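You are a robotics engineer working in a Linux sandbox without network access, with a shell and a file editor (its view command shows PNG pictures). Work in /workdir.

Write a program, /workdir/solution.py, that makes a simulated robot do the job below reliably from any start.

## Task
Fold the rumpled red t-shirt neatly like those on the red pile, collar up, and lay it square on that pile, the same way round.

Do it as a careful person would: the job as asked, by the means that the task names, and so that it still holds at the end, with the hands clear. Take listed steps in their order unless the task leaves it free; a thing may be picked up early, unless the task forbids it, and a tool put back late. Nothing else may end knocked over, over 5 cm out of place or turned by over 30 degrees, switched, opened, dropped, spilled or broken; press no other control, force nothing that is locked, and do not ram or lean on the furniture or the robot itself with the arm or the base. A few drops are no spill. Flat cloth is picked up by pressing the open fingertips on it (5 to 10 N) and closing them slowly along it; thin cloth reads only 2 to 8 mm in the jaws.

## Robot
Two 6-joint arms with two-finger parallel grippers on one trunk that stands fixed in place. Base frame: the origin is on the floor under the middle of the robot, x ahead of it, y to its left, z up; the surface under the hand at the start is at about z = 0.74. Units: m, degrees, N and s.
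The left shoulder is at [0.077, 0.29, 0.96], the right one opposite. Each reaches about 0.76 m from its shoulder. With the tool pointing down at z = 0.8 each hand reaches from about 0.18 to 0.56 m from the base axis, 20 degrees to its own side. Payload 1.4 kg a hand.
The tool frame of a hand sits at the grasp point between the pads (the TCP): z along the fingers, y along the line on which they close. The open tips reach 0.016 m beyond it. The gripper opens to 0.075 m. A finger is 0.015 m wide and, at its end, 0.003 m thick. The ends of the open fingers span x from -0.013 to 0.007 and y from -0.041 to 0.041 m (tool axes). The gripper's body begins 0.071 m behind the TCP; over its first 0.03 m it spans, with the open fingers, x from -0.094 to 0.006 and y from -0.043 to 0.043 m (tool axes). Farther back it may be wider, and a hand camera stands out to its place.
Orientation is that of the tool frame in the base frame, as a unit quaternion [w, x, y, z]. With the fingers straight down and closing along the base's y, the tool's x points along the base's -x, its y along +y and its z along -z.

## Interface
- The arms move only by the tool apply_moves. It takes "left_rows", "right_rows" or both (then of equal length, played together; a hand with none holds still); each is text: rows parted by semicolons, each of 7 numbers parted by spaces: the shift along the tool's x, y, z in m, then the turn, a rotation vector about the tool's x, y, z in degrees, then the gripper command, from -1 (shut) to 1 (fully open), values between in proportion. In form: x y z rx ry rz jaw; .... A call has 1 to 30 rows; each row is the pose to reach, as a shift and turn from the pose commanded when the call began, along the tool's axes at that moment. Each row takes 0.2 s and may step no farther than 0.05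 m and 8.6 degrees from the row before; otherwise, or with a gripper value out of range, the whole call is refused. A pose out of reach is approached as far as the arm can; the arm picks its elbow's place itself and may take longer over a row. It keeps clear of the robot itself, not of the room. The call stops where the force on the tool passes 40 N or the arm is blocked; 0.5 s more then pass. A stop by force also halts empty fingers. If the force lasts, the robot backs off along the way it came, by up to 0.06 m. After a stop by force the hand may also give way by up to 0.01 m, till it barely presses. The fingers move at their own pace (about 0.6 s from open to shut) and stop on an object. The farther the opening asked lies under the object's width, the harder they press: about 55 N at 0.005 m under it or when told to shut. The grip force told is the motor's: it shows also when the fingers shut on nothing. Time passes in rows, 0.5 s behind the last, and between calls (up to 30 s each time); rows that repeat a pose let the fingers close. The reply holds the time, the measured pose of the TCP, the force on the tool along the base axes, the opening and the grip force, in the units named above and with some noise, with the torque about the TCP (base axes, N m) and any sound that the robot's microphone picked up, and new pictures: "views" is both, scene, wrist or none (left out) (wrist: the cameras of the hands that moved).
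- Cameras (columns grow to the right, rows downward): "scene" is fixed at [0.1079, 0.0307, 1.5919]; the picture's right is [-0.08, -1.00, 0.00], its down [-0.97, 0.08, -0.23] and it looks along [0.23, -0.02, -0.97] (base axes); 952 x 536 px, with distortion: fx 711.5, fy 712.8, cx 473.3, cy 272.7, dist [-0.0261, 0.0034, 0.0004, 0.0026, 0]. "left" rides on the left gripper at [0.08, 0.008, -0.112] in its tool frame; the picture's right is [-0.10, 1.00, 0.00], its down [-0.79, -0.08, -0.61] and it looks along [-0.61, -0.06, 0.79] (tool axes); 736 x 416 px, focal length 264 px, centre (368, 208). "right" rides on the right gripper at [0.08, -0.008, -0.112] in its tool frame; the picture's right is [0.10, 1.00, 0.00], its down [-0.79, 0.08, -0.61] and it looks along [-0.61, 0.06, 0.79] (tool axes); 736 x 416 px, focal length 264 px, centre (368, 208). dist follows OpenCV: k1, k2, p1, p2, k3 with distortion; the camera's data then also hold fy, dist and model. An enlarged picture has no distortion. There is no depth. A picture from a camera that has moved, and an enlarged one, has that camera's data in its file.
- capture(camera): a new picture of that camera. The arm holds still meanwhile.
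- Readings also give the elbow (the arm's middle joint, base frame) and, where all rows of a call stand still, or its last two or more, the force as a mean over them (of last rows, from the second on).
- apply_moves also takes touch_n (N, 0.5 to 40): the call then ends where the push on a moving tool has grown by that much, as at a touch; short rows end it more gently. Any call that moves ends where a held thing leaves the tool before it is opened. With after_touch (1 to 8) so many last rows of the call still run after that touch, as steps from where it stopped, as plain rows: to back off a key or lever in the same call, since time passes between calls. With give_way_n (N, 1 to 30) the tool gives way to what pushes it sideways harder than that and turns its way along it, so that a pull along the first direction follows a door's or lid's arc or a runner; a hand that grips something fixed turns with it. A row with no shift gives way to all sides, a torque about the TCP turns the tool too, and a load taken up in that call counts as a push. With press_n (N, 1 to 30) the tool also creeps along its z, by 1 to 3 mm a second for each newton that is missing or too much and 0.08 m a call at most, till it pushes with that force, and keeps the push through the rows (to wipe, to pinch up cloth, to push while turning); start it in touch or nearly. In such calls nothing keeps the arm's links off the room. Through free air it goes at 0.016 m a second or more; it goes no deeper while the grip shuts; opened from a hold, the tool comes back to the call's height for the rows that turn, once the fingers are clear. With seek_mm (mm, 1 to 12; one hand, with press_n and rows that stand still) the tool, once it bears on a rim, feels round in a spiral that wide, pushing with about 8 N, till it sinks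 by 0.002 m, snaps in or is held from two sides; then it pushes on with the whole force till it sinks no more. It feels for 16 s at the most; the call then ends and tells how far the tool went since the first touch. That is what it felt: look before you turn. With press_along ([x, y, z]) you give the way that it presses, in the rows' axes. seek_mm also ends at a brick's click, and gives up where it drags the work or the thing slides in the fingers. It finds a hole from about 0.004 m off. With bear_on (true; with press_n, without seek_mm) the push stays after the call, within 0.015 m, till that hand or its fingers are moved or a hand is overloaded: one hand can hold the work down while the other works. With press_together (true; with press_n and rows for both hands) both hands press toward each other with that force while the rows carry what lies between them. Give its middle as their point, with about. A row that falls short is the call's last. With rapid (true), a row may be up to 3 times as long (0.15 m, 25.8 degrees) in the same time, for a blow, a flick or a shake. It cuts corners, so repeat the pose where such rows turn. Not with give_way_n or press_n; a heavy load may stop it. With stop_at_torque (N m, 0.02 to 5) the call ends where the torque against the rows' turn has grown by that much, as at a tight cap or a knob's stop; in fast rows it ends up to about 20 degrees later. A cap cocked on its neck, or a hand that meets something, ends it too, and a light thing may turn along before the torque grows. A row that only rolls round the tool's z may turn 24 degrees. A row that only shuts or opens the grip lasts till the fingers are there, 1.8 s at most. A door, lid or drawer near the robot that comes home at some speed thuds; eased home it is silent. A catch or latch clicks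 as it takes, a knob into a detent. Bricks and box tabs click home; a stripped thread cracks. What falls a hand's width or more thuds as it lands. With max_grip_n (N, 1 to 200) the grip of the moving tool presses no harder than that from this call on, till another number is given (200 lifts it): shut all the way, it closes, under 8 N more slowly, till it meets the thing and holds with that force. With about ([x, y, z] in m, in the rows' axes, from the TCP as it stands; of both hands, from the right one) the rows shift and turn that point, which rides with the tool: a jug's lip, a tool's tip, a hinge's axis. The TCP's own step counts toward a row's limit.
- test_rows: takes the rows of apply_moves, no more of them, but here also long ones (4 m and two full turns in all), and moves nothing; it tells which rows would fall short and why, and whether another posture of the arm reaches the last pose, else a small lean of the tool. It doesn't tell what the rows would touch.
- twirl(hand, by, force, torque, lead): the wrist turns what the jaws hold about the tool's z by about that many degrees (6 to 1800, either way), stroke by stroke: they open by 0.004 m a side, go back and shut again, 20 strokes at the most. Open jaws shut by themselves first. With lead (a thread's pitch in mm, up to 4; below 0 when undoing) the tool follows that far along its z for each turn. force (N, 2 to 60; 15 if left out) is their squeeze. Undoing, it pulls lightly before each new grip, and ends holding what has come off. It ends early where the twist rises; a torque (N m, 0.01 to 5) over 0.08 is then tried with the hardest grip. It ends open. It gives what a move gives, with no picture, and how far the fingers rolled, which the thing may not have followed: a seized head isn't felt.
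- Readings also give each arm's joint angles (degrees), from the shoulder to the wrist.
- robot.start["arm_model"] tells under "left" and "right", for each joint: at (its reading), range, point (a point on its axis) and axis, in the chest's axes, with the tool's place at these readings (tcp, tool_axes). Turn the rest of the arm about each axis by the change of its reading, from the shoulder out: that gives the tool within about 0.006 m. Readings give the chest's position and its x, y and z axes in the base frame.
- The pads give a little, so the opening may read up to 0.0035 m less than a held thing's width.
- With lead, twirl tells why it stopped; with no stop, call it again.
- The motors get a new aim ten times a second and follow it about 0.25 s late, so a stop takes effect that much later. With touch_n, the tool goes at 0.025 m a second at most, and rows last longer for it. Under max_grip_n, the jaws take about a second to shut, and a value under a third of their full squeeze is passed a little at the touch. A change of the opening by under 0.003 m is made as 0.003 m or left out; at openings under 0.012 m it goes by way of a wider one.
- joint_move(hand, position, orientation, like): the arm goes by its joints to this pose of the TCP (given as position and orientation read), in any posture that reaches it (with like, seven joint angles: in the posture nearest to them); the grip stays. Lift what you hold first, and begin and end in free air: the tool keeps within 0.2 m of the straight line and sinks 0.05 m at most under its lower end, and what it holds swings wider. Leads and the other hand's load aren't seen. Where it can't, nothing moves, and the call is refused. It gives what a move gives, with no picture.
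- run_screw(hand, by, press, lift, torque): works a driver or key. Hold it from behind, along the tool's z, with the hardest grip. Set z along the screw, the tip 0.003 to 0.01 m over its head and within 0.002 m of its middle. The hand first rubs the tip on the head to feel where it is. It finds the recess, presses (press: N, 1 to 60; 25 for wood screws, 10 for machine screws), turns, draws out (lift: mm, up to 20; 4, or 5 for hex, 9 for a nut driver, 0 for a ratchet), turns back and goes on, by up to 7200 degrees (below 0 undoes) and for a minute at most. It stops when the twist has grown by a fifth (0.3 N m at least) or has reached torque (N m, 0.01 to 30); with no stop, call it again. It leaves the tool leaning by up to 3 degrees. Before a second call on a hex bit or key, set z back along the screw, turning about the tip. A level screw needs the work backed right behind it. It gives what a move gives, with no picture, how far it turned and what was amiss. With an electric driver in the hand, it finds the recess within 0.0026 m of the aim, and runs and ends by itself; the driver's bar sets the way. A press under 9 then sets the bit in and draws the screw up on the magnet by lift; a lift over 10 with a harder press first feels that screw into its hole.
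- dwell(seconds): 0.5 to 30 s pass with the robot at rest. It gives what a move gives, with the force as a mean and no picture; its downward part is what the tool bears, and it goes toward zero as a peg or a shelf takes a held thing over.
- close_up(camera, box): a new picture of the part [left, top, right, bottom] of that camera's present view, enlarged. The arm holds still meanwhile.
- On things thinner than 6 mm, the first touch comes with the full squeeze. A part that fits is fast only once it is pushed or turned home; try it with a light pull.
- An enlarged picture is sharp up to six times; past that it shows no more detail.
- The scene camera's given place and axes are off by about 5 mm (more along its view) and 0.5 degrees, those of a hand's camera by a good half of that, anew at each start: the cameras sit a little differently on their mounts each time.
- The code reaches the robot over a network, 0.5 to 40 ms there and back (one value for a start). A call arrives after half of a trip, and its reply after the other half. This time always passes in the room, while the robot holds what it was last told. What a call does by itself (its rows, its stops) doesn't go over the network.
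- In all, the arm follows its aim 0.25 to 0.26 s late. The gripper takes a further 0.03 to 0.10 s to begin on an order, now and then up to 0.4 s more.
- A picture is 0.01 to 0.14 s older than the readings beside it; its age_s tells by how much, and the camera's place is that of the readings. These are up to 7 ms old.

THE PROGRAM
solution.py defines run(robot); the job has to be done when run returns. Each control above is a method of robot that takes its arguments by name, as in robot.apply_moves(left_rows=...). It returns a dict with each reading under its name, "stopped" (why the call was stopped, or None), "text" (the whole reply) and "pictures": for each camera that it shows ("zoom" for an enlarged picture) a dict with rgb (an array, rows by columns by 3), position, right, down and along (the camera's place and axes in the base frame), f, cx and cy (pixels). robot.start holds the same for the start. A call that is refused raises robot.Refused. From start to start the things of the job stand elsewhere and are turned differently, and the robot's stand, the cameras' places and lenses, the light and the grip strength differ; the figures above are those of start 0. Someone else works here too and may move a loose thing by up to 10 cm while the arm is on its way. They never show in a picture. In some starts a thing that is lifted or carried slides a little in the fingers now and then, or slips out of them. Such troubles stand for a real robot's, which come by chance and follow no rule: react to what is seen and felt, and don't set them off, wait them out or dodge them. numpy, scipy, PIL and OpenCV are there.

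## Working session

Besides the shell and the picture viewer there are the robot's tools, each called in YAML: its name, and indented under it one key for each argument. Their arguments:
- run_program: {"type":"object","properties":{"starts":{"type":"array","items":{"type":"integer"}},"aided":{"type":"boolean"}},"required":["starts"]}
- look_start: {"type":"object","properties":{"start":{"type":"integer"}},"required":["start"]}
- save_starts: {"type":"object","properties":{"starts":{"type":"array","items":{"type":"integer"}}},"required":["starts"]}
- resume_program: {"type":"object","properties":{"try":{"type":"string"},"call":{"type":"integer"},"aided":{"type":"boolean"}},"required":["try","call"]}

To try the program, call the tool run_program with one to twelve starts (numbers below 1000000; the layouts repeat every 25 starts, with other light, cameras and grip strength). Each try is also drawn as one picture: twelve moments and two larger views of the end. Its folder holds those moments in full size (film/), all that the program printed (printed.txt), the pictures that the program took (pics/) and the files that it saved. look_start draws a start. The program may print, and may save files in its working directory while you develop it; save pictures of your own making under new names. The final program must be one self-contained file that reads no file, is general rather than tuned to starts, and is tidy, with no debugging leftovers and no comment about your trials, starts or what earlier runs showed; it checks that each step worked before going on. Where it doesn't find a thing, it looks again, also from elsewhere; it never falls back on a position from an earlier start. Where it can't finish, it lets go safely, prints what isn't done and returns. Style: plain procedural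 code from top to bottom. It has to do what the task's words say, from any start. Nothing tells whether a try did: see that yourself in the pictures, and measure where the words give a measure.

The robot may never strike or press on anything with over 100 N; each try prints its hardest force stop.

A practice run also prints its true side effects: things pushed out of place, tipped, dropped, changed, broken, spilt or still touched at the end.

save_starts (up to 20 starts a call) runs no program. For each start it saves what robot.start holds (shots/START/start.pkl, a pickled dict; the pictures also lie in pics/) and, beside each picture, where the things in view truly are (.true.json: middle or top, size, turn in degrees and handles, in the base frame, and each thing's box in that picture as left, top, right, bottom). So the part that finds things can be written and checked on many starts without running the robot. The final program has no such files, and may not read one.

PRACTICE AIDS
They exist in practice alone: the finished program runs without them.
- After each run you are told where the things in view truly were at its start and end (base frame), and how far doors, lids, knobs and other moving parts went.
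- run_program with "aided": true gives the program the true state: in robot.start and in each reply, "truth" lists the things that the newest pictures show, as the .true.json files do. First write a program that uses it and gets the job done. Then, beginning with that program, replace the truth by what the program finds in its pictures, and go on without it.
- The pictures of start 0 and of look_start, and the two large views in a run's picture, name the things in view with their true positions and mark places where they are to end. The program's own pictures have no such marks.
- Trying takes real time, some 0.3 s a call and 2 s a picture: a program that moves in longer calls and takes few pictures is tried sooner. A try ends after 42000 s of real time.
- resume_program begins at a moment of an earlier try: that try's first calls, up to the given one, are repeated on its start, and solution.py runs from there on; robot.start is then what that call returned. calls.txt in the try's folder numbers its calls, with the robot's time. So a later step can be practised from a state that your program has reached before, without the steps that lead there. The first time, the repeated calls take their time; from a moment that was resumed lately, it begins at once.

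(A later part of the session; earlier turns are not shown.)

```bash
cd /workdir; cat src/e_find* src/f_plan*
```

```text
# ---------------------------------------------------------------- the pile and the table

def find_print(chart, garment):
    """The frame of the boat on a garment, at its hull and headed for the collar, and how much of it shows."""
    hulls = patches(garment & (chart == BLUE), 0.0003)
    if not hulls:
        return None, 0
    hull = GRID[hulls[0]]
    white = GRID[garment & (chart == OTHER)] - hull.mean(0)
    white = white[length(white) < 0.09]
    if len(white) < 150:
        return None, 0
    up = np.linalg.eigh(np.cov(hull.T))[1][:, 0]
    up *= np.sign(up @ white.mean(0))
    return np.r_[hull.mean(0), heading(up)], (len(hull) + len(white)) * CELL**2 / PRINT_AREA


def find_pile(picture):
    """The frame of the pile's top shirt as a picture shows it, or None."""
    chart = chart_of(picture, PILE_HEIGHT)
    near = length(GRID - state["pile"][:2]) < 0.22 if "pile" in state else True
    for patch in patches((chart >= PALE) & near, 0.012):
        boat, shown = find_print(chart, patch)
        if shown > 0.75 and area(patch) < 0.055:
            return np.r_[out_of(boat, [HULL_TO_MIDDLE, 0]), boat[2]]
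    return None


def follow_pile(scene):
    """Notes where the pile is now, if the scene picture shows it."""
    pile = find_pile(scene)
    if pile is not None and length((pile - state["pile"]) / [1, 1, 200]) < 0.14:
        state["pile"] = pile


def feel_for_pile():
    """Looks at the pile's print from just above it, and gives its middle as the hands reckon places."""
    pile = state["pile"]
    middle = pile[:2] + state["offset"]
    for _ in range(3):
        wish = np.r_[middle - 0.035 * way(pile[2]), TABLE + PILE_HEIGHT + 0.045, pile[2], 0, 0, 0]
        travel(stance({"right": wish})[0])
        chart = chart_of(take_picture("right"), PILE_HEIGHT)
        hulls = patches((chart == BLUE) & (length(GRID - middle + HULL_TO_MIDDLE * way(pile[2])) < 0.1), 0.0002)
        if not hulls:
            break
        guess, middle = middle, GRID[hulls[0]].mean(0) + HULL_TO_MIDDLE * way(pile[2])
        dbg("pile felt", guess, middle, area(hulls[0]), (chart[grown(hulls[0], 2)] == UNSEEN).any())  # dbg
        if not (chart[grown(hulls[0], 2)] == UNSEEN).any():
            break
    return middle


def search_pile(scene):
    """Looks with the hands' cameras at places beside the shirt that the scene camera misses."""
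    chart = chart_of(scene)
    cloth = patches(chart >= PALE, 0.012)
    centre = GRID[cloth[0] if cloth else chart != UNSEEN].mean(0)
    places = [centre + reach * way(angle) for angle, reach in ((-90, 0.3), (0, 0), (-45, 0.3), (90, 0.3), (45, 0.3))]
    for place in sorted(places, key=lambda p: (chart[length(GRID - p) < 0.16] != UNSEEN).all()):
        hand = "left" if place[1] > 0.1 else "right"
        travel({hand: overlook(hand, np.r_[place, bearing(hand, place)], np.array([0.26, 0.3]))})
        pile = find_pile(take_picture(hand))
        dbg("search", place, pile)  # dbg
        if pile is not None:
            return pile
        park()
    return None


def find_table(scene, guess):
    """Fits the table's outline, which is brighter than what surrounds it, near a guess."""
    bright = np.log(cv2.GaussianBlur(scene["rgb"].astype(np.float32), (0, 0), 1.5)[..., :2].mean(-1) + 20)
    chart = chart_of(scene, 0)
    usable = shrunk((chart != UNSEEN) & (chart != RED), 6) & ((GRID[..., 0] > 0.235) | (np.abs(GRID[..., 1]) > 0.52))
    slopes = np.stack(np.gradient(from_above(scene, bright, 0)), -1)
    usable &= length(slopes) > 0.008
    places, slopes = GRID[usable], slopes[usable] / np.maximum(length(slopes[usable]), 0.03)[:, None]
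    shifts = np.arange(-0.14, 0.14, 0.004)
    found = []
    for angle in guess[2] + np.arange(-9, 9.1, 0.5):
        frame = np.r_[guess[:2], angle]
        at, rise = into(frame, places), slopes @ way([angle, angle + 90]).T
        score, shift = 0, np.zeros(2)
        for axis in (0, 1):
            votes = -60 * np.abs(shifts[1:] - 0.002)
            for side in (1, -1):
                weights = np.maximum(-side * rise[:, axis] - np.abs(rise[:, 1 - axis]), 0)
                weights *= np.abs(at[:, 1 - axis]) < TABLE_SIZE[1 - axis] / 2
                counts = np.histogram(at[:, axis] - side * TABLE_SIZE[axis] / 2, shifts, weights=weights)[0]
                votes = votes + np.convolve(counts, [0.25, 0.5, 0.25], "same")
            score, shift[axis] = score + votes.max(), shifts[votes.argmax()] + 0.002
        found.append((score, np.r_[out_of(frame, shift), angle]))
    return max(found, key=lambda f: f[0])[1]


def survey():
    """Finds the pile and the table that it lies on."""
    park()
    scene = take_picture("scene")
    pile = seen_from_above = find_pile(scene)
    if pile is None:
        pile = search_pile(scene)
    if pile is None:
        return False
    state["pile"] = pile
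    state["table"] = find_table(scene, np.r_[out_of(pile, PILE_TO_TABLE_MIDDLE), pile[2]])
    if seen_from_above is None:
        pile[2] = state["table"][2]
        pile[:2] = feel_for_pile()
        state["table"] = find_table(scene, np.r_[out_of(pile, PILE_TO_TABLE_MIDDLE), pile[2]])
    in_view = from_above(scene, np.ones(scene["kinds"].shape, np.uint8), 0)
    state["in view"] = CELL * (cv2.distanceTransform(in_view, cv2.DIST_L2, 3) - cv2.distanceTransform(1 - in_view, cv2.DIST_L2, 3))
    dbg("pile", pile, "table", state["table"], into(state["table"], pile[:2]))  # dbg
    return True


# ---------------------------------------------------------------- the shirt

def chart_beside_pile(picture):
    """A chart of the table in which the pile, and what it hides, counts as unseen."""
    return np.where(by_pile(picture, GRID, 0.012), UNSEEN, chart_of(picture))


def look():
    """Charts the shirt with the arms out of the way. A hand's camera adds what the scene camera misses."""
    park()
    scene = take_picture("scene")
    if not state["covered"]:
        follow_pile(scene)
    chart = chart_beside_pile(scene)
    on_table = inside(state["table"], TABLE_SIZE, GRID)
    for looks in range(3):
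        found = patches(grown(shrunk((chart >= BLUE) & (on_table > -0.02), 1), 1) & grown(chart >= PALE, 8), 0.012)
        hidden = (chart == UNSEEN) & (on_table > 0.01) & (inside(state["pile"], FOLDED_SIZE, GRID) < -0.05)
        missing = GRID[hidden & grown(found[0], 2)] if found else GRID[shrunk(hidden, 25) & (GRID[..., 0] > 0.2)]
        if len(missing) < 50 or looks == 2:
            break
        place = missing[length(missing - missing[0]) < 0.35].mean(0)
        hand = "left" if place[1] > 0 else "right"
        travel({hand: overlook(hand, np.r_[place, bearing(hand, place)], np.array([0.22, 0.22]))})
        picture = take_picture(hand)
        error, fit = register(hand, picture, chart)
        dbg("filled in", hand, place, error[:3], np.degrees(error[3:]).round(1), round(fit, 2))  # dbg
        chart = np.where(chart == UNSEEN, chart_beside_pile(corrected(picture, measured(hand)[:3], error)), chart)
    keep("look", chart=chart, mask=found[0] if found else None)  # dbg
    return describe(chart, found[0]) if found else None


def section(places, axis, at):
    """Where places begin and end along the line on which the coordinate of that axis has this value."""
    on_line = places[np.abs(places[:, axis] - at) < 0.003, 1 - axis]
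    return np.array([on_line.min() - 0.001, on_line.max() + 0.001]) if len(on_line) else np.zeros(2)


def describe(chart, mask):
    """The shirt's outline and pale parts. Where its front shows, also its frame: the hull, the way to the neck."""
    pale = [GRID[patch] for patch in patches(grown(shrunk(mask & (chart == PALE), 2), 2), 0.0002)]
    shirt = {"chart": chart, "mask": mask, "points": GRID[mask], "pale": pale, "frame": None, "neck": None}
    boat, shown = find_print(chart, mask)
    if shown < 0.45:
        boat, shown = find_print(chart, patches(shrunk(grown(mask, 16), 16) | mask, 0)[0])
    if shown < 0.45:
        return shirt
    necks = [part for part in pale if length(into(boat, part.mean(0)) - [0.16, 0]) < 0.05 and len(part) < 1000]
    if necks:
        shirt["neck"] = necks[0].mean(0)
        shirt["pale"] = [part for part in pale if part is not necks[0]]
    return dict(shirt, frame=boat)


def sections_in_view(shirt, frame, stations):
    """Those of the distances ahead at which both rims of the shirt are seen, and where the rims lie there."""
    places = into(frame, shirt["points"])
    rims = np.array([section(places, 0, at) for at in stations])
    outside = out_of(frame, np.dstack([np.c_[stations, stations], rims + [-0.005, 0.005]]))
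    seen = (value_at(shirt["chart"], outside) != UNSEEN).all(1)
    return (stations[seen], rims[seen]) if seen.sum() > 2 else (stations, rims)


def straightened(shirt, stations):
    """A frame along the middle of the shirt's outline at these distances ahead of the hull, and the shirt in it."""
    frame = shirt["frame"]
    for _ in range(2):
        seen, rims = sections_in_view(shirt, frame, stations)
        slope, aside = np.polyfit(seen, rims.mean(1), 1)
        frame = np.r_[out_of(frame, [0, aside]), frame[2] + np.degrees(np.arctan(slope))]
    return frame, into(frame, shirt["points"])


# ---------------------------------------------------------------- where to lay the shirt

def lack(room, scale=0.012):
    """A cost that is small where there is room to spare and grows fast where it is lacking."""
    return (1.5 * np.logaddexp(0, -room / scale)) ** 2


def reach_cost(hand, points, height=0.0, yaw=None):
    """How hard it is to get the fingertips to places. With a yaw, they are to pinch there."""
    radius = length(points - BASE[hand][:2])
    cost = lack(radius - 0.14 - 0.15 * height) + lack(points[..., 0] - 0.205)
    if yaw is None:
        return cost + lack(0.755 - np.hypot(radius, TABLE + height - BASE[hand][2])) + lack(from_wall(points) - 0.005)
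    askew = np.abs(wrap(yaw - bearing(hand, points), 180))
    cost += np.min([(turn / 25) ** 2 + lack(0.535 + 0.125 * np.cos(np.radians(askew - turn)) - radius) for turn in (0, 15, 30, 45)], 0)
    cost += lack(-inside(state["pile"], FOLDED_SIZE, points) - 0.035) + lack(inside(state["table"], TABLE_SIZE, points) - 0.015)
    return cost + lack(from_wall(points) - 0.07 - 0.05 * np.abs(np.sin(np.radians(yaw - state["table"][2]))))


def pair_cost(left, right, height=0.0, yaw=None):
    """The same for both hands, each of which has to stay on its own side of the other's arm."""
    cost, crossed = 0, True
    for hand, own, other in (("left", left, right), ("right", right, left)):
        along, between = unit(own - BASE[hand][:2]), other - own
        aside = SIDE[hand] * (along[..., 1] * between[..., 0] - along[..., 0] * between[..., 1])
        beyond = np.maximum((along * between).sum(-1), 0)
        cost = cost + reach_cost(hand, own, height, yaw) + lack(np.hypot(aside, beyond) - np.minimum(0.15, 0.7 * length(between)))
        crossed = crossed & (aside < 0)
    return cost + 100 * crossed


def frame_between(points):
    """The frame midway between the hands' places that has the left one to its left."""
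    return np.r_[(points["left"][:2] + points["right"][:2]) / 2, wrap(heading(points["left"] - points["right"]) - 90)]


def berth():
    """Where the pile has to lie for the left hand to reach its far edge: where it is, or farther to the left."""
    pile, shifts = state["pile"], np.arange(0, 0.26, 0.01)
    corners = out_of(pile, np.c_[np.full(len(shifts), ONTO_PILE[0][0]), shifts + 0.05])
    radii = length(corners - BASE["left"][:2])
    return np.r_[out_of(pile, [0, shifts[np.argmin(np.abs(radii - 0.74))] * (radii[0] > 0.783)]), pile[2]]


def plan(points, lay, side, next_grips, upper="left"):
    """Where to end a lay begun at the places, so that the shirt lies free, in view and in reach for a next grip, and the cost."""
    start, held = frame_between(points), length((points["left"] - points["right"])[:2])
    frames = np.mgrid[0.21:0.74:0.015, -0.36:0.5:0.02, -97.5:98:7.5].reshape(3, -1).T
    frames = frames[inside(state["table"], TABLE_SIZE, frames[:, :2]) > 0]
    ahead, aside = side * way(frames[:, 2]), way(frames[:, 2] + 90)
    turn = np.abs(wrap(frames[:, 2] - start[2]))
    cost = (turn / 90) ** 2 + lack(100 - turn, 8)
    for toward, height, _ in (lay["path"][0], max(lay["path"][1:]), lay["path"][-1]):
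        middle = frames[:, :2] + toward * ahead
        spans = (held, min(held + 0.1, lay["span"])) if lay is BY_RIM else [lay["span"]]
        cost += np.max([pair_cost(middle + span / 2 * aside, middle - span / 2 * aside, height) for span in spans], 0)
    frames, ahead, aside, cost = (values[cost < cost.min() + 25] for values in (frames, ahead, aside, cost))
    places = [frames[:, :2] + toward * ahead + left * aside for toward, left in lay["covers"]]
    middle = np.mean(places, 0)
    cost += (length(middle - state["table"][:2]) / 0.25) ** 2
    pile = state["pile"]
    if lay is TO_AND_FRO:
        pile = berth()
        collar = frames[:, 2] + 90 * SIDE[upper]
        askew, roll = np.abs(wrap(collar - pile[2])), np.abs(wrap(collar - 90 - bearing("right", middle)))
        cost += (askew / 40) ** 2 + lack(112 - askew, 5) + np.minimum(((roll - 108) / 12) ** 2, 3)
        cost += lack(0.56 - length(middle + 0.12 * way(collar - 90) - BASE["right"][:2]))
    for place in places:
        on_pile = np.maximum(*inside(pile, FOLDED_SIZE, np.array([place, (place + middle) / 2])))
        cost += np.minimum(lack(-on_pile - 0.015), 5 + 250 * np.maximum(on_pile, 0) if lay in (BY_CORNERS, BY_CUFFS, BY_RIM) else 60)
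        cost += lack(from_wall(place) - 0.01)
        cost += 0.3 * lack(inside(state["table"], TABLE_SIZE, place)) + 0.03 * lack(value_at(state["in view"], place), 0.03)
    choices = []
    for grips in next_grips:
        left, right = (frames[:, :2] + toward * ahead + left * aside for toward, left in grips[:2])
        choices.append(1.5 * pair_cost(left, right, 0, frames[:, 2] + side * grips[2]))
    cost += np.min(choices, 0) if choices else 0
    dbg("plan", start, "->", frames[cost.argmin()], "side", side, "cost", cost.min().round(1))  # dbg
    return frames[cost.argmin()], cost.min()


def assign(pairs, yaw=None):
    """Of pairs of places, the easiest to pinch, shared out among the hands, and its cost."""
    choices = [dict(zip(HANDS, pair[::order])) for pair in pairs for order in (1, -1)]
    costs = [pair_cost(c["left"], c["right"], 0, frame_between(c)[2] if yaw is None else yaw) for c in choices]
    return choices[int(np.argmin(costs))], min(costs)


# ---------------------------------------------------------------- taking the shirt up and laying it down

def grip_stance(points, yaw, opening, later, give=20, inward=(0, 0), floor=0):
    """Pinching poses at the places, each hand that way round which also suits the later (frame, height, span)s, and their cost."""
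    middle = np.mean(list(points.values()), 0)
    leans = {hand: lean * unit(middle - points[hand]) for hand, lean in zip(points, inward)}
    found = []
    for flips in np.ndindex(*[2] * len(points)):
        yaws = {hand: yaw + 180 * flip for hand, flip in zip(points, flips)}
        goals, strain = stance({h: pose_at(points[h], floor, yaws[h], opening, leans[h]) for h in points}, level=True, give=give)
        cost = strain
        for frame, height, span in later if strain < 80 else ():
            twists = {hand: yaws[hand] - frame_between(points)[2] for hand in HANDS}
            cost += 0.5 * min(stance(side_by_side(frame, height, span, twists), give=give)[1], 60)
        found.append((cost + 100 * (strain >= 80), strain, goals))
    cost, strain, goals = min(found, key=lambda f: f[0])
    dbg("stance", {h: g[3:6].round() for h, g in goals.items()}, [(round(float(f[0])), round(float(f[1]))) for f in found])  # dbg
    return goals if strain < 55 else None, cost


def aim(chart, points, goals):
    """Hovers over the goals and corrects their places and tilts by the hands' own pictures. Fails if the shirt has been moved."""
    hovers = {hand: pose_at(points[hand], 0.06, goal[3], goal[6]) for hand, goal in goals.items()}
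    if len(hovers) == 2:
        across = points["left"] - points["right"]
        for hand in HANDS:
            hovers[hand][:2] += SIDE[hand] * max(0.11 - length(across) / 2, 0) * unit(across)
    if not travel(stance(hovers)[0]):
        return False
    offsets = {}
    for hand in goals:
        picture = take_picture(hand)
        error, fit = register(hand, picture, chart)
        keep("aim", hand=hand, picture=picture, chart=chart, point=points[hand])  # dbg
        dbg("register", hand, "offset", -error[:3], np.degrees(error[3:]).round(1), "fit", round(fit, 2))  # dbg
        if fit > 0.55 and length(error[:2] + state["offset"]) < 0.05:
            offsets[hand] = -error[:2]
            yaw = goals[hand][3]
            goals[hand][4:6] -= np.clip(0.8 * np.degrees(error[3:5]) @ way(yaw), -4, 4) * way(yaw + 90)
    state["misfits"] = 0 if offsets else state["misfits"] + 1
    if offsets:
        state["offset"] = state["offset"] + np.clip(np.mean(list(offsets.values()), 0) - state["offset"], -state["doubt"], state["doubt"])
        state["doubt"] = max(0.7 * state["doubt"], 0.006)
    for hand, goal in goals.items():
        state["bias"][hand][:2] = np.clip(offsets.get(hand, state["offset"]) - state["offset"], -0.015, 0.015)
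        goal[:2] = points[hand] + state["offset"] + state["bias"][hand][:2] - 0.00015 * goal[4:6]
    return state["misfits"] != 1


def gather(goals, middle, needs):
    """Pinches till each hand holds the thickness of cloth that it needs.

    After a miss, a hand tries nearer to the cloth's middle. Hands that are in each other's way try farther apart.
    """
    hands = list(goals)
    move(raised(goals, 0.05))
    for tries_left in (2, 1, 0):
        heights = pinch(goals, 16 if max(needs.values()) > TWO_LAYERS else 10)
        if not heights:
            for hand, goal in goals.items():
                goal[:2] += 0.007 * SIDE[hand] * unit((state["left"] - state["right"])[:2])
            continue
        for hand, height in heights.items():
            state["bias"][hand][2] = np.clip(1.4 * (height - 0.004), -0.01, 0.014) if height < 0.025 else 0
        move(raised(goals, 0.025, 0))
        goals = {h: goals[h] for h in goals if not holds(h) or state["reply"][h + "_width"] < needs[h]}
        if not goals or not tries_left:
            break
        for hand, goal in goals.items():
            goal[:2] += 0.007 * (not holds(hand)) * unit(middle - goal[:2])
            goal[6] = min(goal[6] + 0.01, 0.06)
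        move(raised(goals, 0.012, 0), raised(goals, 0.018, 0.03), raised(goals, 0.026))
    return all(map(holds, hands))


def grasp(shirt, points, goals, **needs):
    """Takes the shirt at the places, and tells whether the hands hold it."""
    if goals is None or not (aim(shirt["chart"], points, goals) or any(map(holds, HANDS))):
        return False
    return gather(goals, shirt["points"].mean(0), {hand: needs.get(hand, EMPTY_JAWS) for hand in goals})


def side_by_side(frame, height, span, twists, rise=0.0):
    """Wished poses for hands that hold cloth on either side of a frame, the left one higher by the rise.

    Each hand makes up for its own bias, as it was seen and felt at its last pinch.
    """
    wishes = {}
    for hand, side in SIDE.items():
        wishes[hand] = pose_at(out_of(frame, [0, side * span / 2]), height + side * rise / 2, frame[2] + twists[hand])
        wishes[hand][:3] += state["bias"][hand]
    return wishes


def ahead_of(frame, by):
    return np.r_[out_of(frame, [by, 0]), frame[2]]


def hold():
    """The frame between the hands, their distance and their yaws in that frame."""
    points = {hand: state[hand][:2] - state["offset"] - state["bias"][hand][:2] for hand in HANDS}
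    frame = frame_between(points)
    return frame, length(points["left"] - points["right"]), {hand: state[hand][3] - frame[2] for hand in HANDS}


def along(path, end, side, span, twists):
    """The legs of a move along a lay's path."""
    return stances(side_by_side(ahead_of(end, side * toward), height, span, twists, rise) for toward, height, rise in path)


def hang_and_lay(lay, end, side):
    """Lifts the shirt till it hangs taut between the hands, and draws it onto the table along the lay's path."""
    start, span, twists = hold()
    toward, height, rise = lay["path"][0]
    top = ahead_of(end, side * toward)
    span = max(span, 0.335) if lay is BY_CORNERS else span + 0.01 * (lay is TO_AND_FRO)
    halfway = start + np.r_[(top - start)[:2], wrap(top[2] - start[2])] / 2
    wishes = [side_by_side(halfway, 0.58 * height, span, twists), side_by_side(top, height, span, twists, rise)]
    if move(*stances(wishes)) and all(map(holds, HANDS)):
        span = tauten(min(lay["span"], span + 0.1) if lay is BY_RIM else lay["span"] + 0.01 * (lay is not BY_CORNERS))
    legs = along(lay["path"], end, side, span, twists)
    legs[:0] = legs[:1] * 3
    for skipped in (0, 4, -2, -1):
        if not any(map(holds, HANDS)) or move(*legs[skipped:]) or state["left"][2] < TABLE + 0.06:
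            break


def relay(shirt, points, yaw, opening, lay, side, end, **needs):
    """Takes the shirt up at two places and lays it down anew. Tells whether the hands could get to them."""
    later = [(ahead_of(end, side * toward), height, lay["span"]) for toward, height, _ in (lay["path"][0], lay["path"][-1])]
    goals = grip_stance(points, yaw, opening, later)[0]
    if goals is None:
        return False
    if lay is TO_AND_FRO:
        # Fingers that lean across the fold line clamp the cloth behind their tips.
        points = {hand: points[hand] + 0.0005 * (goals[hand][4:6] @ way(yaw + 90)) * way(yaw + 90) for hand in HANDS}
    if grasp(shirt, points, goals, **needs):
        hang_and_lay(lay, end, side)
    let_go()
    return True


def trailing_side(points, shirt):
    """On which side of the line between the hands most of the shirt lies: 1 beyond it, -1 before it."""
    return 1 if into(frame_between(points), shirt["points"].mean(0))[0] > 0 else -1
```

```bash
cd /workdir; head -c 29000 src/g_steps*
```

```text
# ---------------------------------------------------------------- opening the shirt

def cuff_of(shirt, sleeve):
    """Where to pinch a sleeve: a little within its outermost corner."""
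    corner = sleeve[np.argmax(length(sleeve - shirt["points"].mean(0)))]
    return corner + 0.033 * unit(unit(sleeve.mean(0) - corner) + unit(shirt["points"].mean(0) - corner))


def rim_of(shirt, angle):
    """Where to pinch the shirt's outermost part in a direction."""
    corner = shirt["points"][np.argmax(shirt["points"] @ way(angle))]
    return corner + 0.021 * unit(shirt["points"][length(shirt["points"] - corner) < 0.05].mean(0) - corner)


def open_heap(shirt):
    """Draws aside the cloth that covers a peeping cuff, takes that cuff as well, and spreads the shirt by the two."""
    if area(shirt["mask"]) > 0.05 or not shirt["pale"] or len(shirt["pale"][0]) > 900 or len(state["steps"]) > 1:
        return False
    park()
    peeping = shirt["pale"][0].mean(0)
    outward = heading(peeping - shirt["points"].mean(0))
    cover = rim_of(shirt, outward + 42)
    dbg("OPEN HEAP", outward, cover)  # dbg
    if grasp(shirt, {"right": cover}, grip_stance({"right": cover}, outward + 67, 0.03, ())[0]):
        angles = outward + np.arange(100, 161, 10)
        ends = cover + 0.19 * way(angles)
        end = ends[np.argmin(reach_cost("right", ends, 0.1) + lack(ends[:, 0] - 0.25) + np.arange(len(ends)) * 0.15)]
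        yaw = state["right"][3]
        move(raised(present(["right"]), 0.058), stance({"right": pose_at(end, 0.103, yaw - 40)})[0])
        chart = chart_beside_pile(take_picture("scene"))
        found = patches((chart >= PALE) & (length(GRID - peeping) < 0.25), 0.008)
        shirt = describe(chart, found[0]) if found else None
        keep("look", chart=chart, mask=found[0] if found else None)  # dbg
        if holds("right") and shirt and shirt["pale"]:
            cuff = cuff_of(shirt, shirt["pale"][0])
            if grasp(shirt, {"left": cuff}, grip_stance({"left": cuff}, outward + 12, 0.03, ())[0]):
                hang_and_lay(BY_CORNERS, plan(present(), BY_CORNERS, 1, [((0, 0.18), (0.3, -0.01), 55)])[0], 1)
    let_go()
    return True


def spread_by_cuffs(shirt):
    """Hangs the shirt by its cuffs, or by a shoulder whose sleeve is hidden, and lays it down with its front up."""
    frame = shirt["frame"]
    if frame is None:
        return False
    sleeves = [[part for part in shirt["pale"] if 400 < len(part) < 4000
                and length(into(frame, part.mean(0)) - [0.07, 0.17 * side]) < 0.1] for side in (1, -1)]
    if not all(sleeves) and shirt["neck"] is None or not any(sleeves) and state["steps"][-1:] != [lay_on_pile]:
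        return False
    cuffs = [cuff_of(shirt, parts[0]) if parts else rim_of(shirt, frame[2] + turn) for parts, turn in zip(sleeves, (55, -55))]
    points, cost = assign([cuffs])
    dbg("CUFFS", points, cost, list(map(len, sleeves)))  # dbg
    if cost > 45 or length(cuffs[0] - cuffs[1]) < 0.14:
        return False
    side, lay = -1 if points["left"] is cuffs[0] else 1, BY_CUFFS if all(sleeves) else BY_RIM
    for hand, point in points.items():
        point -= max(length(point + state["offset"] - BASE[hand][:2]) - 0.645, 0) * way(bearing(hand, point))
    start = frame_between(points)
    end = plan(points, lay, side, [((0.27, 0.14), (0.27, -0.14), 0)])[0]
    return relay(shirt, points, start[2] - 0.4 * np.clip(start[2], -60, 60), 0.035 if any(sleeves) else 0.018, lay, side, end)


def smooth_by_hem(shirt):
    """Hangs the shirt by the corners of its hem, which lays it down flat."""
    if shirt["frame"] is None:
        return False
    frame, places = straightened(shirt, np.arange(-0.17, -0.02, 0.02))
    widths = np.ptp(sections_in_view(shirt, frame, np.arange(-0.18, -0.05, 0.02))[1], axis=1)
    if widths.min() < 0.255 or widths.max() > 0.35:
        return False
    corners = []
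    for side in (1, -1):
        at = section(places, 1, side * 0.12)[0] + 0.021
        corners.append(out_of(frame, [at, side * (max(side * section(places, 0, at)) - 0.014)]))
    points, cost = assign([corners])
    dbg("HEM", points, cost)  # dbg
    if cost > 30 or length(corners[0] - corners[1]) < 0.21:
        return False
    lines = [((0.37, side * 0.08), (0, side * 0.085))[::order] + (0,) for side in (1, -1) for order in (1, -1)]
    side = trailing_side(points, shirt)
    return relay(shirt, points, frame[2], 0.045, BY_HEM, side, plan(points, BY_HEM, side, lines)[0],
                 left=HEM_LAYERS, right=HEM_LAYERS)


def shake_out(shirt):
    """Hangs a shirt of no known shape by two places of its rim, and turns it over if it lies open with its back up.

    What trails farthest after a lay is a corner. Hung by corner after corner, the shirt falls open.
    """
    rim = [rim_of(shirt, angle) for angle in range(0, 360, 15)]
    last, corner = state["shaken"] if state["steps"][-1:] == [shake_out] else (None, None)
    back_up = area(shirt["mask"]) > 0.095 and sum(map(len, shirt["pale"])) > 0.8 * len(shirt["points"])
    choices = []
    for i, j in zip(*np.triu_indices(len(rim), 1)):
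        points, cost = assign([(rim[i], rim[j])])
        cost -= 80 * min(length(rim[i] - rim[j]), 0.27)
        cost -= 60 * abs(into(frame_between(points), shirt["points"].mean(0))[0]) * (3 if back_up else 1)
        old, new = sorted(HANDS, key=lambda hand: 0 if last is None else into(last, points[hand])[0])
        if last is not None:
            cost += 30 * min(length(points[old] - corner), 0.15) * (not back_up) - 90 * into(last, points[new])[0]
        choices.append((cost, points, new))
    for _, points, new in sorted(choices, key=lambda choice: choice[0])[:40:8]:
        dbg("SHAKE", points, new, back_up, area(shirt["mask"]))  # dbg
        start, side = frame_between(points), trailing_side(points, shirt) * (-1 if back_up else 1)
        end = plan(points, BY_RIM, side, [((0, k * 0.17), (0.3, 0))[::k] + (k * 60,) for k in (1, -1)])[0]
        state["shaken"] = end + [0, 0, 90 - 90 * side], out_of(end, [0, SIDE[new] * 0.17])
        if relay(shirt, points, start[2], 0.03, BY_RIM, side, end):
            return True
    return False


def draw_near(shirt):
    """Drags the shirt with one hand to where both hands can reach it."""
    places = GRID[::10, ::10].reshape(-1, 2)
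    cost = sum(reach_cost(hand, places - [0.08, 0]) + (length(places - BASE[hand][:2]) / 0.3) ** 2 for hand in HANDS)
    cost += lack(inside(state["table"], TABLE_SIZE, places) - 0.12) + lack(-inside(state["pile"], FOLDED_SIZE, places) - 0.14)
    end = places[cost.argmin()]
    choices = [(hand, rim_of(shirt, angle)) for hand in HANDS for angle in range(0, 360, 30)]
    for hand, point in sorted(choices, key=lambda c: reach_cost(*c, 0, bearing(*c)) + 30 * length(c[1] - end)):
        goals = grip_stance({hand: point}, bearing(hand, point), 0.04, ())[0]
        if goals is None:
            continue
        dbg("DRAW", hand, point, end)  # dbg
        if grasp(shirt, {hand: point}, goals):
            yaw = state[hand][3] + bearing(hand, end) - bearing(hand, point)
            move(*stances({hand: pose_at(at, height, yaw)} for at, height in ((point, 0.07), ((point + end) / 2, 0.15), (end, 0.04))))
        let_go()
        return True
    return False


# ---------------------------------------------------------------- folding it

def fold_line(places, neck, side):
    """Where to pinch shoulder and hem on one side of the shirt, if that side lies open all along."""
    rims = np.array([max(side * section(places, 0, at)) - side * neck[1] for at in (0.13, -0.03, -0.09, -0.15, -0.195)])
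    shoulder, hem = neck[1] + side * (SIDE_FOLD + np.array([0, rims[-1] - HALF_BODY + 0.002]))
    line = np.array([(section(places, 1, shoulder)[1] - 0.019, shoulder), (section(places, 1, hem)[0] + 0.022, hem)])
    dbg("line?", side, rims, line.ravel())  # dbg
    straight = np.ptp(rims[1:]) < 0.022 and abs(rims[1:].mean() - HALF_BODY) < 0.025
    return line if straight and rims[0] > 0.12 and line[0, 0] - line[1, 0] > 0.34 else None


def fold_sides(shirt):
    """Hangs a shirt that lies at its full length from one fold line and lays it to and fro, which turns both sides under."""
    if shirt["neck"] is None:
        return False
    frame, places = straightened(shirt, np.arange(-0.19, -0.02, 0.02))
    neck = into(frame, shirt["neck"])
    dbg("flat?", neck, np.array([np.ptp(section(places, 0, at)) for at in (-0.2, -0.14, -0.08, -0.03)]))  # dbg
    if neck[0] < 0.14 or abs(neck[1]) > 0.05 or any(abs(into(frame, part.mean(0))[1]) < 0.06 for part in shirt["pale"] if len(part) > 600):
        return False
    lines = [line for line in (fold_line(places, neck, side) for side in (1, -1)) if line is not None]
    if len(lines) < 2 and state["steps"][-1:] != [smooth_by_hem]:
        return False
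    choices = []
    for line in lines:
        for upper, lower in (HANDS, HANDS[::-1]):
            points = dict(zip((upper, lower), out_of(frame, line)))
            cost = pair_cost(points["left"], points["right"], 0, frame[2])
            if cost > 35:
                continue
            side = trailing_side(points, shirt)
            grips = [((0.03, 0), (0.13, 0))[::side * SIDE[upper]] + (0,)]
            end, trouble = plan(points, TO_AND_FRO, side, grips, upper)
            choices.append((cost + trouble, points, side, end, {lower: TWO_LAYERS}))
            dbg("SIDES", frame, points, cost, trouble)  # dbg
    choices.sort(key=lambda choice: choice[0])
    return any(relay(shirt, points, frame[2], 0.038, TO_AND_FRO, side, end, **needs) for _, points, side, end, needs in choices)


def as_strip(shirt):
    """The frame in the middle of the last fold, and the width there, if the shirt lies as a strip with its neck in the middle."""
    if shirt["neck"] is None:
        return None
    frame, places = straightened(shirt, np.arange(-0.2, 0.13, 0.02))
    widths = np.ptp(sections_in_view(shirt, frame, np.arange(-0.21, 0.1, 0.03))[1], axis=1)
    ends, neck = section(places, 1, 0), into(frame, shirt["neck"])
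    dbg("strip?", frame, shirt["frame"], "widths", widths, "ends", ends, "neck", neck, [len(p) for p in shirt["pale"]])  # dbg
    if np.abs(widths - STRIP_WIDTH).max() > 0.035 or abs(neck[1]) > 0.022 or ends[0] > -0.225:
        return None
    across = section(places, 0, LAST_FOLD)
    return np.r_[out_of(frame, [LAST_FOLD, across.mean()]), frame[2]], np.ptp(across)


# ---------------------------------------------------------------- laying it on the pile

def slide_pile(goal):
    """Pushes the pile sideways to the goal, with both fingertips against its lowest shirt."""
    pile = np.r_[state["pile"][:2], goal[2]]
    shift = into(pile, goal[:2])[1]
    if abs(shift) < 0.025:
        return True
    side = np.sign(shift)
    edge = -side * (FOLDED_SIZE[1] / 2 + 0.006) - 0.007
    push = pile[2] + 90 * side
    poses = [{"right": np.r_[out_of(pile, [0.008, edge + at]) + state["offset"], TABLE + height, wrap(push + 180), (28 if side < 0 else 8) * way(push), 0.075]}
             for at, height in ((-0.035 * side, 0.09), (-0.03 * side, 0.015), (shift, 0.015), (shift - 0.04 * side, 0.03))]
    dbg("SLIDE", pile, shift)  # dbg
    travel(poses[0])
    del state["pile"]
    move(poses[1], dict(poses[2], step=0.015), poses[2])
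    went = into(pile, measured("right")[:2] - state["offset"])[1] - edge
    state["pile"] = np.r_[out_of(pile, [0, side * max(side * went, 0)]), pile[2]]
    park(poses[3:])
    follow_pile(take_picture("scene"))
    dbg("slid", state["pile"], into(goal, state["pile"][:2]))  # dbg
    return abs(into(goal, state["pile"][:2])[1]) < 0.04


def within_reach(frame, height, span):
    """The frame, drawn back by up to 0.04 m till both hands reach."""
    for back in np.arange(0, 0.041, 0.004):
        wishes = side_by_side(ahead_of(frame, -back), height, span, dict.fromkeys(HANDS, 0))
        if all(length(wishes[hand][:3] - BASE[hand]) < 0.776 for hand in HANDS):
            break
    return ahead_of(frame, -back)


def over_pile(target, span):
    """The (frame, height, span)s of the lay onto the pile, whose frame as the hands reckon is the target."""
    pile = target - np.r_[state["offset"], 0]
    return [(within_reach(ahead_of(pile, ahead), height, span), height, span) for ahead, height in ONTO_PILE]


def front_marks(chart, frame):
    """How far ahead the neck lies in a frame about the chest, and how far aside the neck and the tip of the sails."""
    necks = patches((chart == PALE) & (length(GRID - out_of(frame, [0.08, 0])) < 0.075), 0.0003)
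    if not necks or (chart[grown(necks[0], 2)] == UNSEEN).any():
        return None
    neck = into(frame, GRID[necks[0]]).mean(0)
    white = into(frame, GRID[(chart == OTHER) & (length(GRID - out_of(frame, neck - [0.078, 0])) < 0.045)])
    tip = white[white[:, 0] > white[:, 0].max() - 0.015].mean(0) if len(white) > 10 else neck
    return np.array([neck[0], (neck[1] + tip[1]) / 2])


def across_strip(fold, width):
    """The places and poses for pinching the strip on its last fold, so that the jaws catch the turned-under sides too.

    These sides hang straight when they are held near their middles, so the hands go as far in as there is room for
    them. They keep farther apart if the strip has to be turned far, since their fingers then twist the cloth.
    """
    choices = []
    for inset in np.arange(0.03, 0.054 - 0.00013 * abs(wrap(fold[2] - state["pile"][2])), 0.005):
        span = width - 2 * inset
        points = {hand: out_of(fold, [0, SIDE[hand] * span / 2]) for hand in HANDS}
        goals, cost = grip_stance(points, fold[2] + 90, 0.075, over_pile(berth(), span)[::4], 6, (30, 10))
        choices.append((cost + 1000 * (goals is None) - 2000 * inset, points, goals))
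    dbg("insets", [round(c[0]) for c in choices])  # dbg
    return min(choices, key=lambda choice: choice[0])[1:]


def carrying(path, twists, leans):
    """The legs of a move through (frame, height, span)s on which the hands keep their yaws and leans toward the cloth."""
    all_wishes = [side_by_side(frame, height, span, twists) for frame, height, span in path]
    for wishes, (frame, _, _) in zip(all_wishes, path):
        for hand in HANDS:
            wishes[hand][4:6] = out_of(np.r_[0, 0, frame[2]], leans[hand])
    return stances(all_wishes, 6)


def carry_to_pile(shirt, points, goals, target):
    """Lifts the strip across its middle, so that it hangs doubled, and lays it on the pile, collar first."""
    dbg("ONTO PILE", frame_between(points), target)  # dbg
    wanted = [0.071, into(frame_between(points), (shirt["neck"] + shirt["frame"][:2]) / 2)[1] - 0.003]
    if not grasp(shirt, points, goals, left=THREE_LAYERS, right=THREE_LAYERS):
        return False
    start, _, twists = hold()
    span = length(between(*map(measured, HANDS))[:2]) + 0.001 + 0.00012 * abs(target[2] - start[2])
    leans = {hand: into(np.r_[0, 0, start[2]], state[hand][4:6]) + [20, 0] for hand in HANDS}
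    lift = [(start, 0.03, span), (start, 0.25, span), ((start + ahead_of(target, ONTO_PILE[0][0])) / 2, 0.28, span)]
    legs = carrying(lift + over_pile(target, span), twists, leans)
    if not (move(*legs[1:4]) and all(map(holds, HANDS))):
        if any(map(holds, HANDS)):
            move(*legs[2::-1])
        return False
    legs = legs[3:]
    for tries_left in (2, 1, 0):
        move(*legs)
        marks = front_marks(chart_of(take_picture("scene"), PILE_HEIGHT + 0.022), state["pile"])
        keep("laid", scene=state["last"], pile=state["pile"])  # dbg
        dbg("marks", marks, "wanted", wanted)  # dbg
        if marks is None or np.abs(marks - wanted).max() < 0.012 or not tries_left or not all(map(holds, HANDS)):
            break
        move(*legs[::-1])
        target = np.r_[out_of(target, np.clip(0.8 * (wanted - marks), -0.03, 0.03)), target[2]]
        legs = carrying(over_pile(target, span), twists, leans)
    return True


def outline_on_pile(picture, frame, height):
    """What a picture shows around the pile, and the mask of the cloth there."""
    chart = chart_of(picture, height)
    found = patches((chart >= PALE) & (inside(frame, FOLDED_SIZE, GRID) > -0.06), 0.01)
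    return chart, found[0] if found else inside(frame, FOLDED_SIZE, GRID) > -0.1


def judge(before, after):
    """Compares pictures of the pile without and with the shirt, taken from the same place.

    Gives the worst miss of size, place or shape as a share of what is allowed, and where the fold lies on the pile.
    """
    frame = find_pile(before)
    frame = state["pile"] if frame is None else frame
    bare = into(frame, GRID[outline_on_pile(before, frame, PILE_HEIGHT - 0.008)[1]])
    bare = bare[np.abs(bare[:, 1]) < min(bare[:, 1].max() + 0.01, 0.001 - bare[:, 1].min())]
    middle, scale = (bare.min(0) + bare.max(0)) / 2, np.clip(FOLDED_SIZE / np.ptp(bare, axis=0), 0.9, 1.1)
    chart, mask = outline_on_pile(after, frame, PILE_HEIGHT + 0.016)
    grid = (into(frame, GRID) - middle) * scale
    places, hull = grid[mask], grid[mask & (chart == BLUE)]
    low, high = np.transpose([np.percentile(places[:, 0], [0.5, 99.5]), np.percentile(places[:, 1], [0.1, 99.9])])
    fold = np.array([low[0], section(places, 0, low[0] + 0.04).mean()])
    light = from_above(after, cv2.blur(after["rgb"][..., 1], (3, 3)), PILE_HEIGHT + 0.016)
    neckline = grid[(light > 1.4 * value_at(light, GRID - 0.007 * way(frame[2])) + 5) & (length(grid - [0.09, 0]) < 0.055)]
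    if len(neckline) < 20 or len(hull) < 60:
        return np.inf, fold
    neck = np.median(neckline[neckline[:, 0] < np.percentile(neckline[:, 0], 2) + 0.012], 0)
    sides = np.median([section(places, 0, at) for at in np.arange(-0.08, 0.08, 0.01)], 0)
    sticks_out = max(sides[0] - low[1], high[1] - sides[1])
    misses = np.abs(np.r_[high - low - FOLDED_SIZE, low + FOLDED_SIZE / 2, high - FOLDED_SIZE / 2,
                          neck - (low + high) / 2 - [0.073, 0], 0.9 * (np.median(hull, 0) + [0.075, 0])])
    dbg("JUDGE size", (high - low) * 1000, "low", low * 1000, "high", high * 1000, "out", round(sticks_out * 1000), "neck", neck * 1000, "hull", np.median(hull, 0) * 1000, "miss", round(misses.max() * 1000), scale * 100)  # dbg
    return max(misses.max() / MOST_MISS, sticks_out / MOST_STICKING_OUT), fold


def lay_on_pile(shirt):
    """Brings the pile within reach and a shirt that lies as a strip onto it, and notes how neatly it lies there."""
    strip = as_strip(shirt)
    points, goals = across_strip(*strip) if strip else (None, None)
    if goals is None:
        return False
    state["extra"] = {"strip zoom": zoom(shirt["points"]), "fold": strip[0]}  # dbg
    slide_pile(berth())
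    post = {"right": overlook("right", state["pile"], FOLDED_SIZE + 0.06)}
    travel(post)
    before = take_picture("right")
    target = np.r_[(feel_for_pile() + state["pile"][:2] + state["offset"] / 2) / 2, state["pile"][2] - 1]
    state["covered"] = carry_to_pile(shirt, points, goals, target)
    let_go()
    if state["covered"]:
        state["extra"]["zoom"] = zoom(out_of(state["pile"], [(a, b) for a in (-0.14, 0.14) for b in (-0.13, 0.13)]))  # dbg
        travel(post)
        state["miss"], fold = judge(before, take_picture("right"))
        keep("final", before=before, after=state["last"], **state.pop("extra"))  # dbg
        state["fold"] = np.r_[out_of(target, np.clip(fold, [-0.12, -0.03], [-0.1, 0.03])), target[2]]
    return True


def take_off_pile():
    """Takes the folded shirt by its fold and lays it on the table again."""
    fold = state["fold"] - np.r_[state["offset"], 0]
    points = {hand: out_of(fold, [0.028, SIDE[hand] * 0.055]) for hand in HANDS}
    dbg("TAKE OFF", fold)  # dbg
    end = plan(points, BY_FOLD, 1, [((0.2, 0.06), (0.2, -0.06), 90)])[0]
    goals = grip_stance(points, fold[2] + 90, 0.05, [(end, 0.02, 0.11)], inward=(30, 10), floor=PILE_HEIGHT)[0]
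    if goals and travel(stance(raised(goals, 0.06))[0]) and gather(goals, out_of(fold, [0.2, 0]), dict.fromkeys(HANDS, TWO_LAYERS)):
        hang_and_lay(BY_FOLD, end, 1)
        state["covered"] = False
    let_go()
    return not state["covered"]


# ---------------------------------------------------------------- the whole job

def fold_and_stack():
    """Takes the most advanced step that the shirt is ready for, till it lies neatly on the pile. Gives what is left undone, or None."""
    for rounds_left in range(MOST_ROUNDS, 0, -1):
        shirt = look() or look()
        if time.time() - T0 > 6300: return "time"  # dbg
        if shirt is None:
            return "the shirt was not found on the table"
        steps = [step for step in (lay_on_pile, fold_sides, smooth_by_hem, spread_by_cuffs, open_heap) if state["steps"][-3:].count(step) < 2]
        taken = next((step for step in steps + [shake_out, draw_near] if step(shirt)), None)
        if state["misfits"] != 1 or taken is None:
            state["steps"].append(taken)
        if state["steps"][-2:] == [None, None]:
            return "the shirt lies out of the hands' reach"
        if not state["covered"]:
            continue
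        if V("redo") and state["steps"].count(lay_on_pile) == 1: state["miss"] = 9  # dbg
        if state["miss"] <= 1:
            return None
        if time.time() - T0 > 5000: return "time"  # dbg
        if rounds_left < 10 or not (take_off_pile() or take_off_pile()):
            return "the shirt is on the pile, but does not lie neatly"
    return "the shirt is not folded and lies on the table"


def run(robot):
    state.clear()
    state.update({"robot": robot, "reply": robot.start, "offset": np.zeros(2), "bias": {hand: np.zeros(3) for hand in HANDS},
                  "doubt": 0.015, "misfits": 0, "mounts": {}, "first red": {}, "covered": False, "steps": []})
    for hand in HANDS:
        state[hand] = measured(hand)
        picture, axes = robot.start["pictures"][hand], tool_axes(state[hand])[0]
        state["mounts"][hand] = (picture["position"] - state[hand][:3]) @ axes, camera_axes(picture) @ axes, picture["f"]
    if not survey():
        print("Not done: the pile of folded shirts was not found.")
        return
    home = state["pile"]
    slides = length(berth() - home) > 0
    undone = fold_and_stack()
    if slides and not (slide_pile(home) or slide_pile(home)):
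        print("Not done: the pile is not back in its place.")
    park()
    print(f"Not done: {undone}." if undone else "Done: the shirt lies folded on the pile.")
def zoom(points):  # dbg
    c, r, _ = project(state["scene"], np.c_[points, np.full(len(points), 0.77)])  # dbg
    box = [int(max(c.min() - 10, 0)), int(max(r.min() - 10, 0)), int(min(c.max() + 10, 951)), int(min(r.max() + 10, 535))]  # dbg
    if box[2] - box[0] > 60 and box[3] - box[1] > 60: return dict(state["robot"].close_up(camera="scene", box=box)["pictures"]["zoom"])  # dbg
```

```bash
cd /workdir; cat dev/mocks.sh; ls dev; cat dev/build.sh; (time dev/mocks.sh 0,2 13,9 'xxxx' | dev/f 190 | tail -80)
```

```text
#!/bin/bash
cd /workdir; dev/build.sh; (python3 dev/mock.py $1 > /tmp/o1 2>&1 & python3 dev/mock.py $2 >/tmp/o2 2>&1; wait); cat /tmp/o1 /tmp/o2 | sed 's/array//g; s/  */ /g' | grep -v -E "${3:-XXX}"
__pycache__
build.sh
cal.py
cv.py
dry.py
ed.py
edge.py
edge2.py
exp_head.py
f
fin.py
hv.py
jv.py
l.sh
land.py
last.py
last.sh
lib.py
lv.py
mis.py
mock.py
mocks.sh
motion.py
pin.py
sheet.py
sv.py
tilt.py
tilt2.py
touch.py
u.py
x.sh
z.py
#!/bin/bash
cd /workdir; cat src/?_*.py > solution.py
[4|51.8] plan [.281 .191 -.438] -> [.21 .06 .] side 1 cost 4.8
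[5|51.8] stance {'left': ([-. . -.]) 'right': ([-. . -.])} [(12 0) (15 1) (26 11) (29 11)]
[6|73.4] plan [.399 .127 -89.815] -> [.405 .02 -82.5] side 1 cost 3.0
[6|73.4] plan [.399 .127 90.185] -> [.42 .12 82.5] side -1 cost 5.4
[6|73.4] plan [.395 -.023 -90.398] -> [.42 -.12 -82.5] side -1 cost 3.1
[6|73.4] plan [.395 -.023 89.602] -> [.405 -.02 90] side 1 cost 4.5
[7|73.4] stance {'left': ([-16 38 -11]) 'right': ([-1 -15 .])} [(6 2) (11 5) (61 57) (81 74)]
[9|98.3] stance {'left': ([-79 8 -39]) 'right': ([101 -5 24])} [(53 22) (56 25) (3 0) (5 3)]
[9|98.3] stance {'left': ([-79 8 -39]) 'right': ([110 -11 28])} [(56 24) (66 35) (6 3) (14 12)]
[10|98.3] stance {'left': ([-79 8 -39]) 'right': ([-65 -8 18])} [(59 27) (68 37) (16 13) (15 12)]
[10|98.3] stance {'left': ([-79 8 -39]) 'right': ([-65 -11 23])} [(64 32) (75 43) (32 28) (18 15)]
[11|98.3] stance {'left': ([-79 8 -39]) 'right': ([-65 -13 27])} [(75 43) (84 52) (47 43) (23 20)]
[11|103.9] ONTO PILE [.401 -.035 11.489] [.329 -.297 1.586]
[12|118.2] marks [.077 -.005] wanted [.071 np.float64(-.009645992439058386)]
[12|126.8] JUDGE size [214.275 186.355] low [-111.852 -93.457] high [102.423 92.899] out 8 neck [69.301 -13.365] hull [-61.39 -1.796] miss 13 [98.455 98.272]
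== start 2 pile [.383 -.247 1] heap [.359 .036 -15.06] off [-.003 .006 .]
 landed [-.083 .004] 1.7
Done: the shirt lies folded on the pile.
 sim 134.1 calls 63 cpu 9.2
[13|2.7] stance {'right': ([41 . .])} [(23 23) (0 0)]
[14|11.9] stance {'left': ([-14 -15 4])} [(12 12) (0 0)]
[14|18.6] plan [.254 -.044 13.307] -> [.285 .08 -7.5] side 1 cost .1
[15|31.9] plan [.443 .137 54.127] -> [.615 .06 .] side -1 cost .5
[15|31.9] stance {'left': ([32 . .]) 'right': ([32 34 21])} [(2 1) (73 71) (9 4) (80 74)]
[16|52.3] plan [.33 .049 .041] -> [.24 .1 .] side 1 cost .2
[17|52.3] stance {'left': ([. . .]) 'right': ([. . .])} [(6 0) (8 2) (15 5) (17 7)]
[18|74.9] plan [.427 .019 -89.641] -> [.48 -.02 -67.5] side -1 cost .7
[18|74.9] plan [.427 .019 90.359] -> [.42 -.04 82.5] side 1 cost 3.2
[19|74.9] stance {'left': ([-1 35 -.]) 'right': ([-16 -10 3])} [(4 2) (9 2) (36 33) (73 65)]
[20|96.1] stance {'left': ([-64 16 -31]) 'right': ([-64 -9 18])} [(60 46) (60 46) (3 0) (2 0)]
[21|96.1] stance {'left': ([-64 18 -36]) 'right': ([-64 -9 18])} [(64 49) (64 49) (3 0) (3 0)]
[21|96.1] stance {'left': ([-64 18 -36]) 'right': ([-64 -11 22])} [(70 51) (70 51) (4 1) (3 0)]
[22|96.1] stance {'left': ([-64 16 -31]) 'right': ([-64 -13 27])} [(75 54) (75 54) (4 1) (3 0)]
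[22|96.1] stance {'left': ([-64 18 -36]) 'right': ([-64 -13 27])} [(81 56) (81 56) (15 11) (3 0)]
[23|100.1] ONTO PILE [.453 .035 26.339] [.385 -.242 1.285]
[24|113.4] marks [.083 .004] wanted [.071 np.float64(-.008106870608167133)]
[24|118.8] marks [.083 .004] wanted [.071 np.float64(-.008106870608167133)]
[25|124.2] marks [.083 .004] wanted [.071 np.float64(-.008106870608167133)]
[25|131.6] JUDGE size [214.918 199.926] low [-115.449 -86.407] high [99.469 113.52] out 8 neck [63.837 -.696] hull [-65.551 3.815] miss 23 [91.235 103.436]
== start 13 pile [.333 -.197 1] heap [.331 .148 -19.977] off [.015 . .]
 landed [-.089 .] 4.0
Done: the shirt lies folded on the pile.
 sim 123.7 calls 59 cpu 8.0
[1|2.9] stance {'right': ([6 -15 -2])} [(9 9) (2 2)]
[2|12.7] stance {'left': ([-19 -19 6])} [(78 78) (0 0)]
[2|19.2] plan [.246 .078 22.072] -> [.225 .12 .] side 1 cost .7
[3|31.9] plan [.368 .192 61.673] -> [.555 .24 .] side -1 cost 1.2
[3|31.9] stance {'left': ([38 -16 -12]) 'right': ([38 28 21])} [(3 1) (72 71) (55 53) (222 122)]
[5|53.6] plan [.266 .227 -.019] -> [.21 .1 .] side 1 cost 6.5
[5|53.6] stance {'left': ([-. . -.]) 'right': ([-. . -.])} [(16 0) (19 1) (25 5) (28 6)]
[6|74.3] plan [.395 .02 -88.669] -> [.435 -.02 -75] side -1 cost 14.2
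[6|74.3] plan [.395 .02 91.331] -> [.405 -.02 90] side 1 cost 4.7
[7|74.3] stance {'left': ([1 -15 -.]) 'right': ([16 39 11])} [(5 2) (9 5) (70 65) (81 74)]
[8|95.9] stance {'left': ([-86 3 -40]) 'right': ([94 -2 25])} [(31 2) (57 28) (2 0) (38 36)]
[9|95.9] stance {'left': ([-86 3 -40]) 'right': ([94 -2 25])} [(31 2) (58 29) (12 9) (48 47)]
[9|95.9] stance {'left': ([-86 3 -40]) 'right': ([94 -2 30])} [(35 6) (60 31) (23 20) (53 51)]
[9|95.9] stance {'left': ([-86 3 -40]) 'right': ([94 -2 30])} [(43 13) (60 31) (38 35) (58 56)]
[10|95.9] stance {'left': ([85 -3 -35]) 'right': ([94 -2 30])} [(53 23) (60 31) (53 50) (68 65)]
[10|100.5] ONTO PILE [.396 .037 4.194] [.33 -.196 1.551]
[11|114.0] marks None wanted [.071 np.float64(-.008153078067718703)]
[12|121.0] JUDGE size [212.64 190.289] low [-118.61 -84.465] high [94.03 105.823] out 12 neck [60.157 1.107] hull [-70.229 2.092] miss 17 [91.816 95.304]
== start 9 pile [.658 .026 46] heap [.493 .259 14.491] off [.003 .002 .]
 landed [-.087 -.001] .0
Done: the shirt lies folded on the pile.
 sim 133.9 calls 59 cpu 6.1
[13|3.3] stance {'right': ([71 12 33])} [(50 50) (1 1)]
[13|13.5] stance {'left': ([16 . .])} [(4 4) (0 0)]
[13|19.4] plan [.41 .12 29.666] -> [.315 .32 -37.5] side 1 cost 5.5
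[14|34.5] plan [.474 .291 22.766] -> [.54 .32 .] side -1 cost 2.0
[14|34.5] stance {'left': ([14 . .]) 'right': ([29 35 19])} [(4 2) (75 73) (11 9) (180 80)]
[16|56.4] plan [.253 .313 -.5] -> [.255 .34 -22.5] side 1 cost 12.7
[16|56.4] stance {'left': ([-1 . -.]) 'right': ([-31 -4 3])} [(8 2) (8 2) (10 5) (10 5)]
[17|79.5] plan [.395 .192 67.206] -> [.345 .22 30] side 1 cost 26.7
[18|79.5] stance {'left': ([-23 -14 6]) 'right': ([22 37 15])} [(40 39) (77 76) (68 67) (203 103)]
[19|101.3] stance {'left': ([34 -21 -14]) 'right': ([34 29 20])} [(14 1) (196 96) (197 97) (277 177)]
[19|101.3] stance {'left': ([34 -21 -14]) 'right': ([34 29 20])} [(14 1) (198 98) (204 104) (286 186)]
[19|101.3] stance {'left': ([34 -21 -14]) 'right': ([34 33 22])} [(17 1) (202 102) (212 112) (293 193)]
[19|107.9] ONTO PILE [.394 .256 -55.952] [.658 .025 46.353]
[20|123.0] marks [.079 -.008] wanted [.071 np.float64(-.008550644914174996)]
[21|130.6] JUDGE size [214.279 180.535] low [-116.464 -93.381] high [97.815 87.154] out 10 neck [64.185 -16.451] hull [-66.544 2.159] miss 13 [97.758 95.132]
real	0m26.109s
user	0m45.515s
sys	0m1.101s
```

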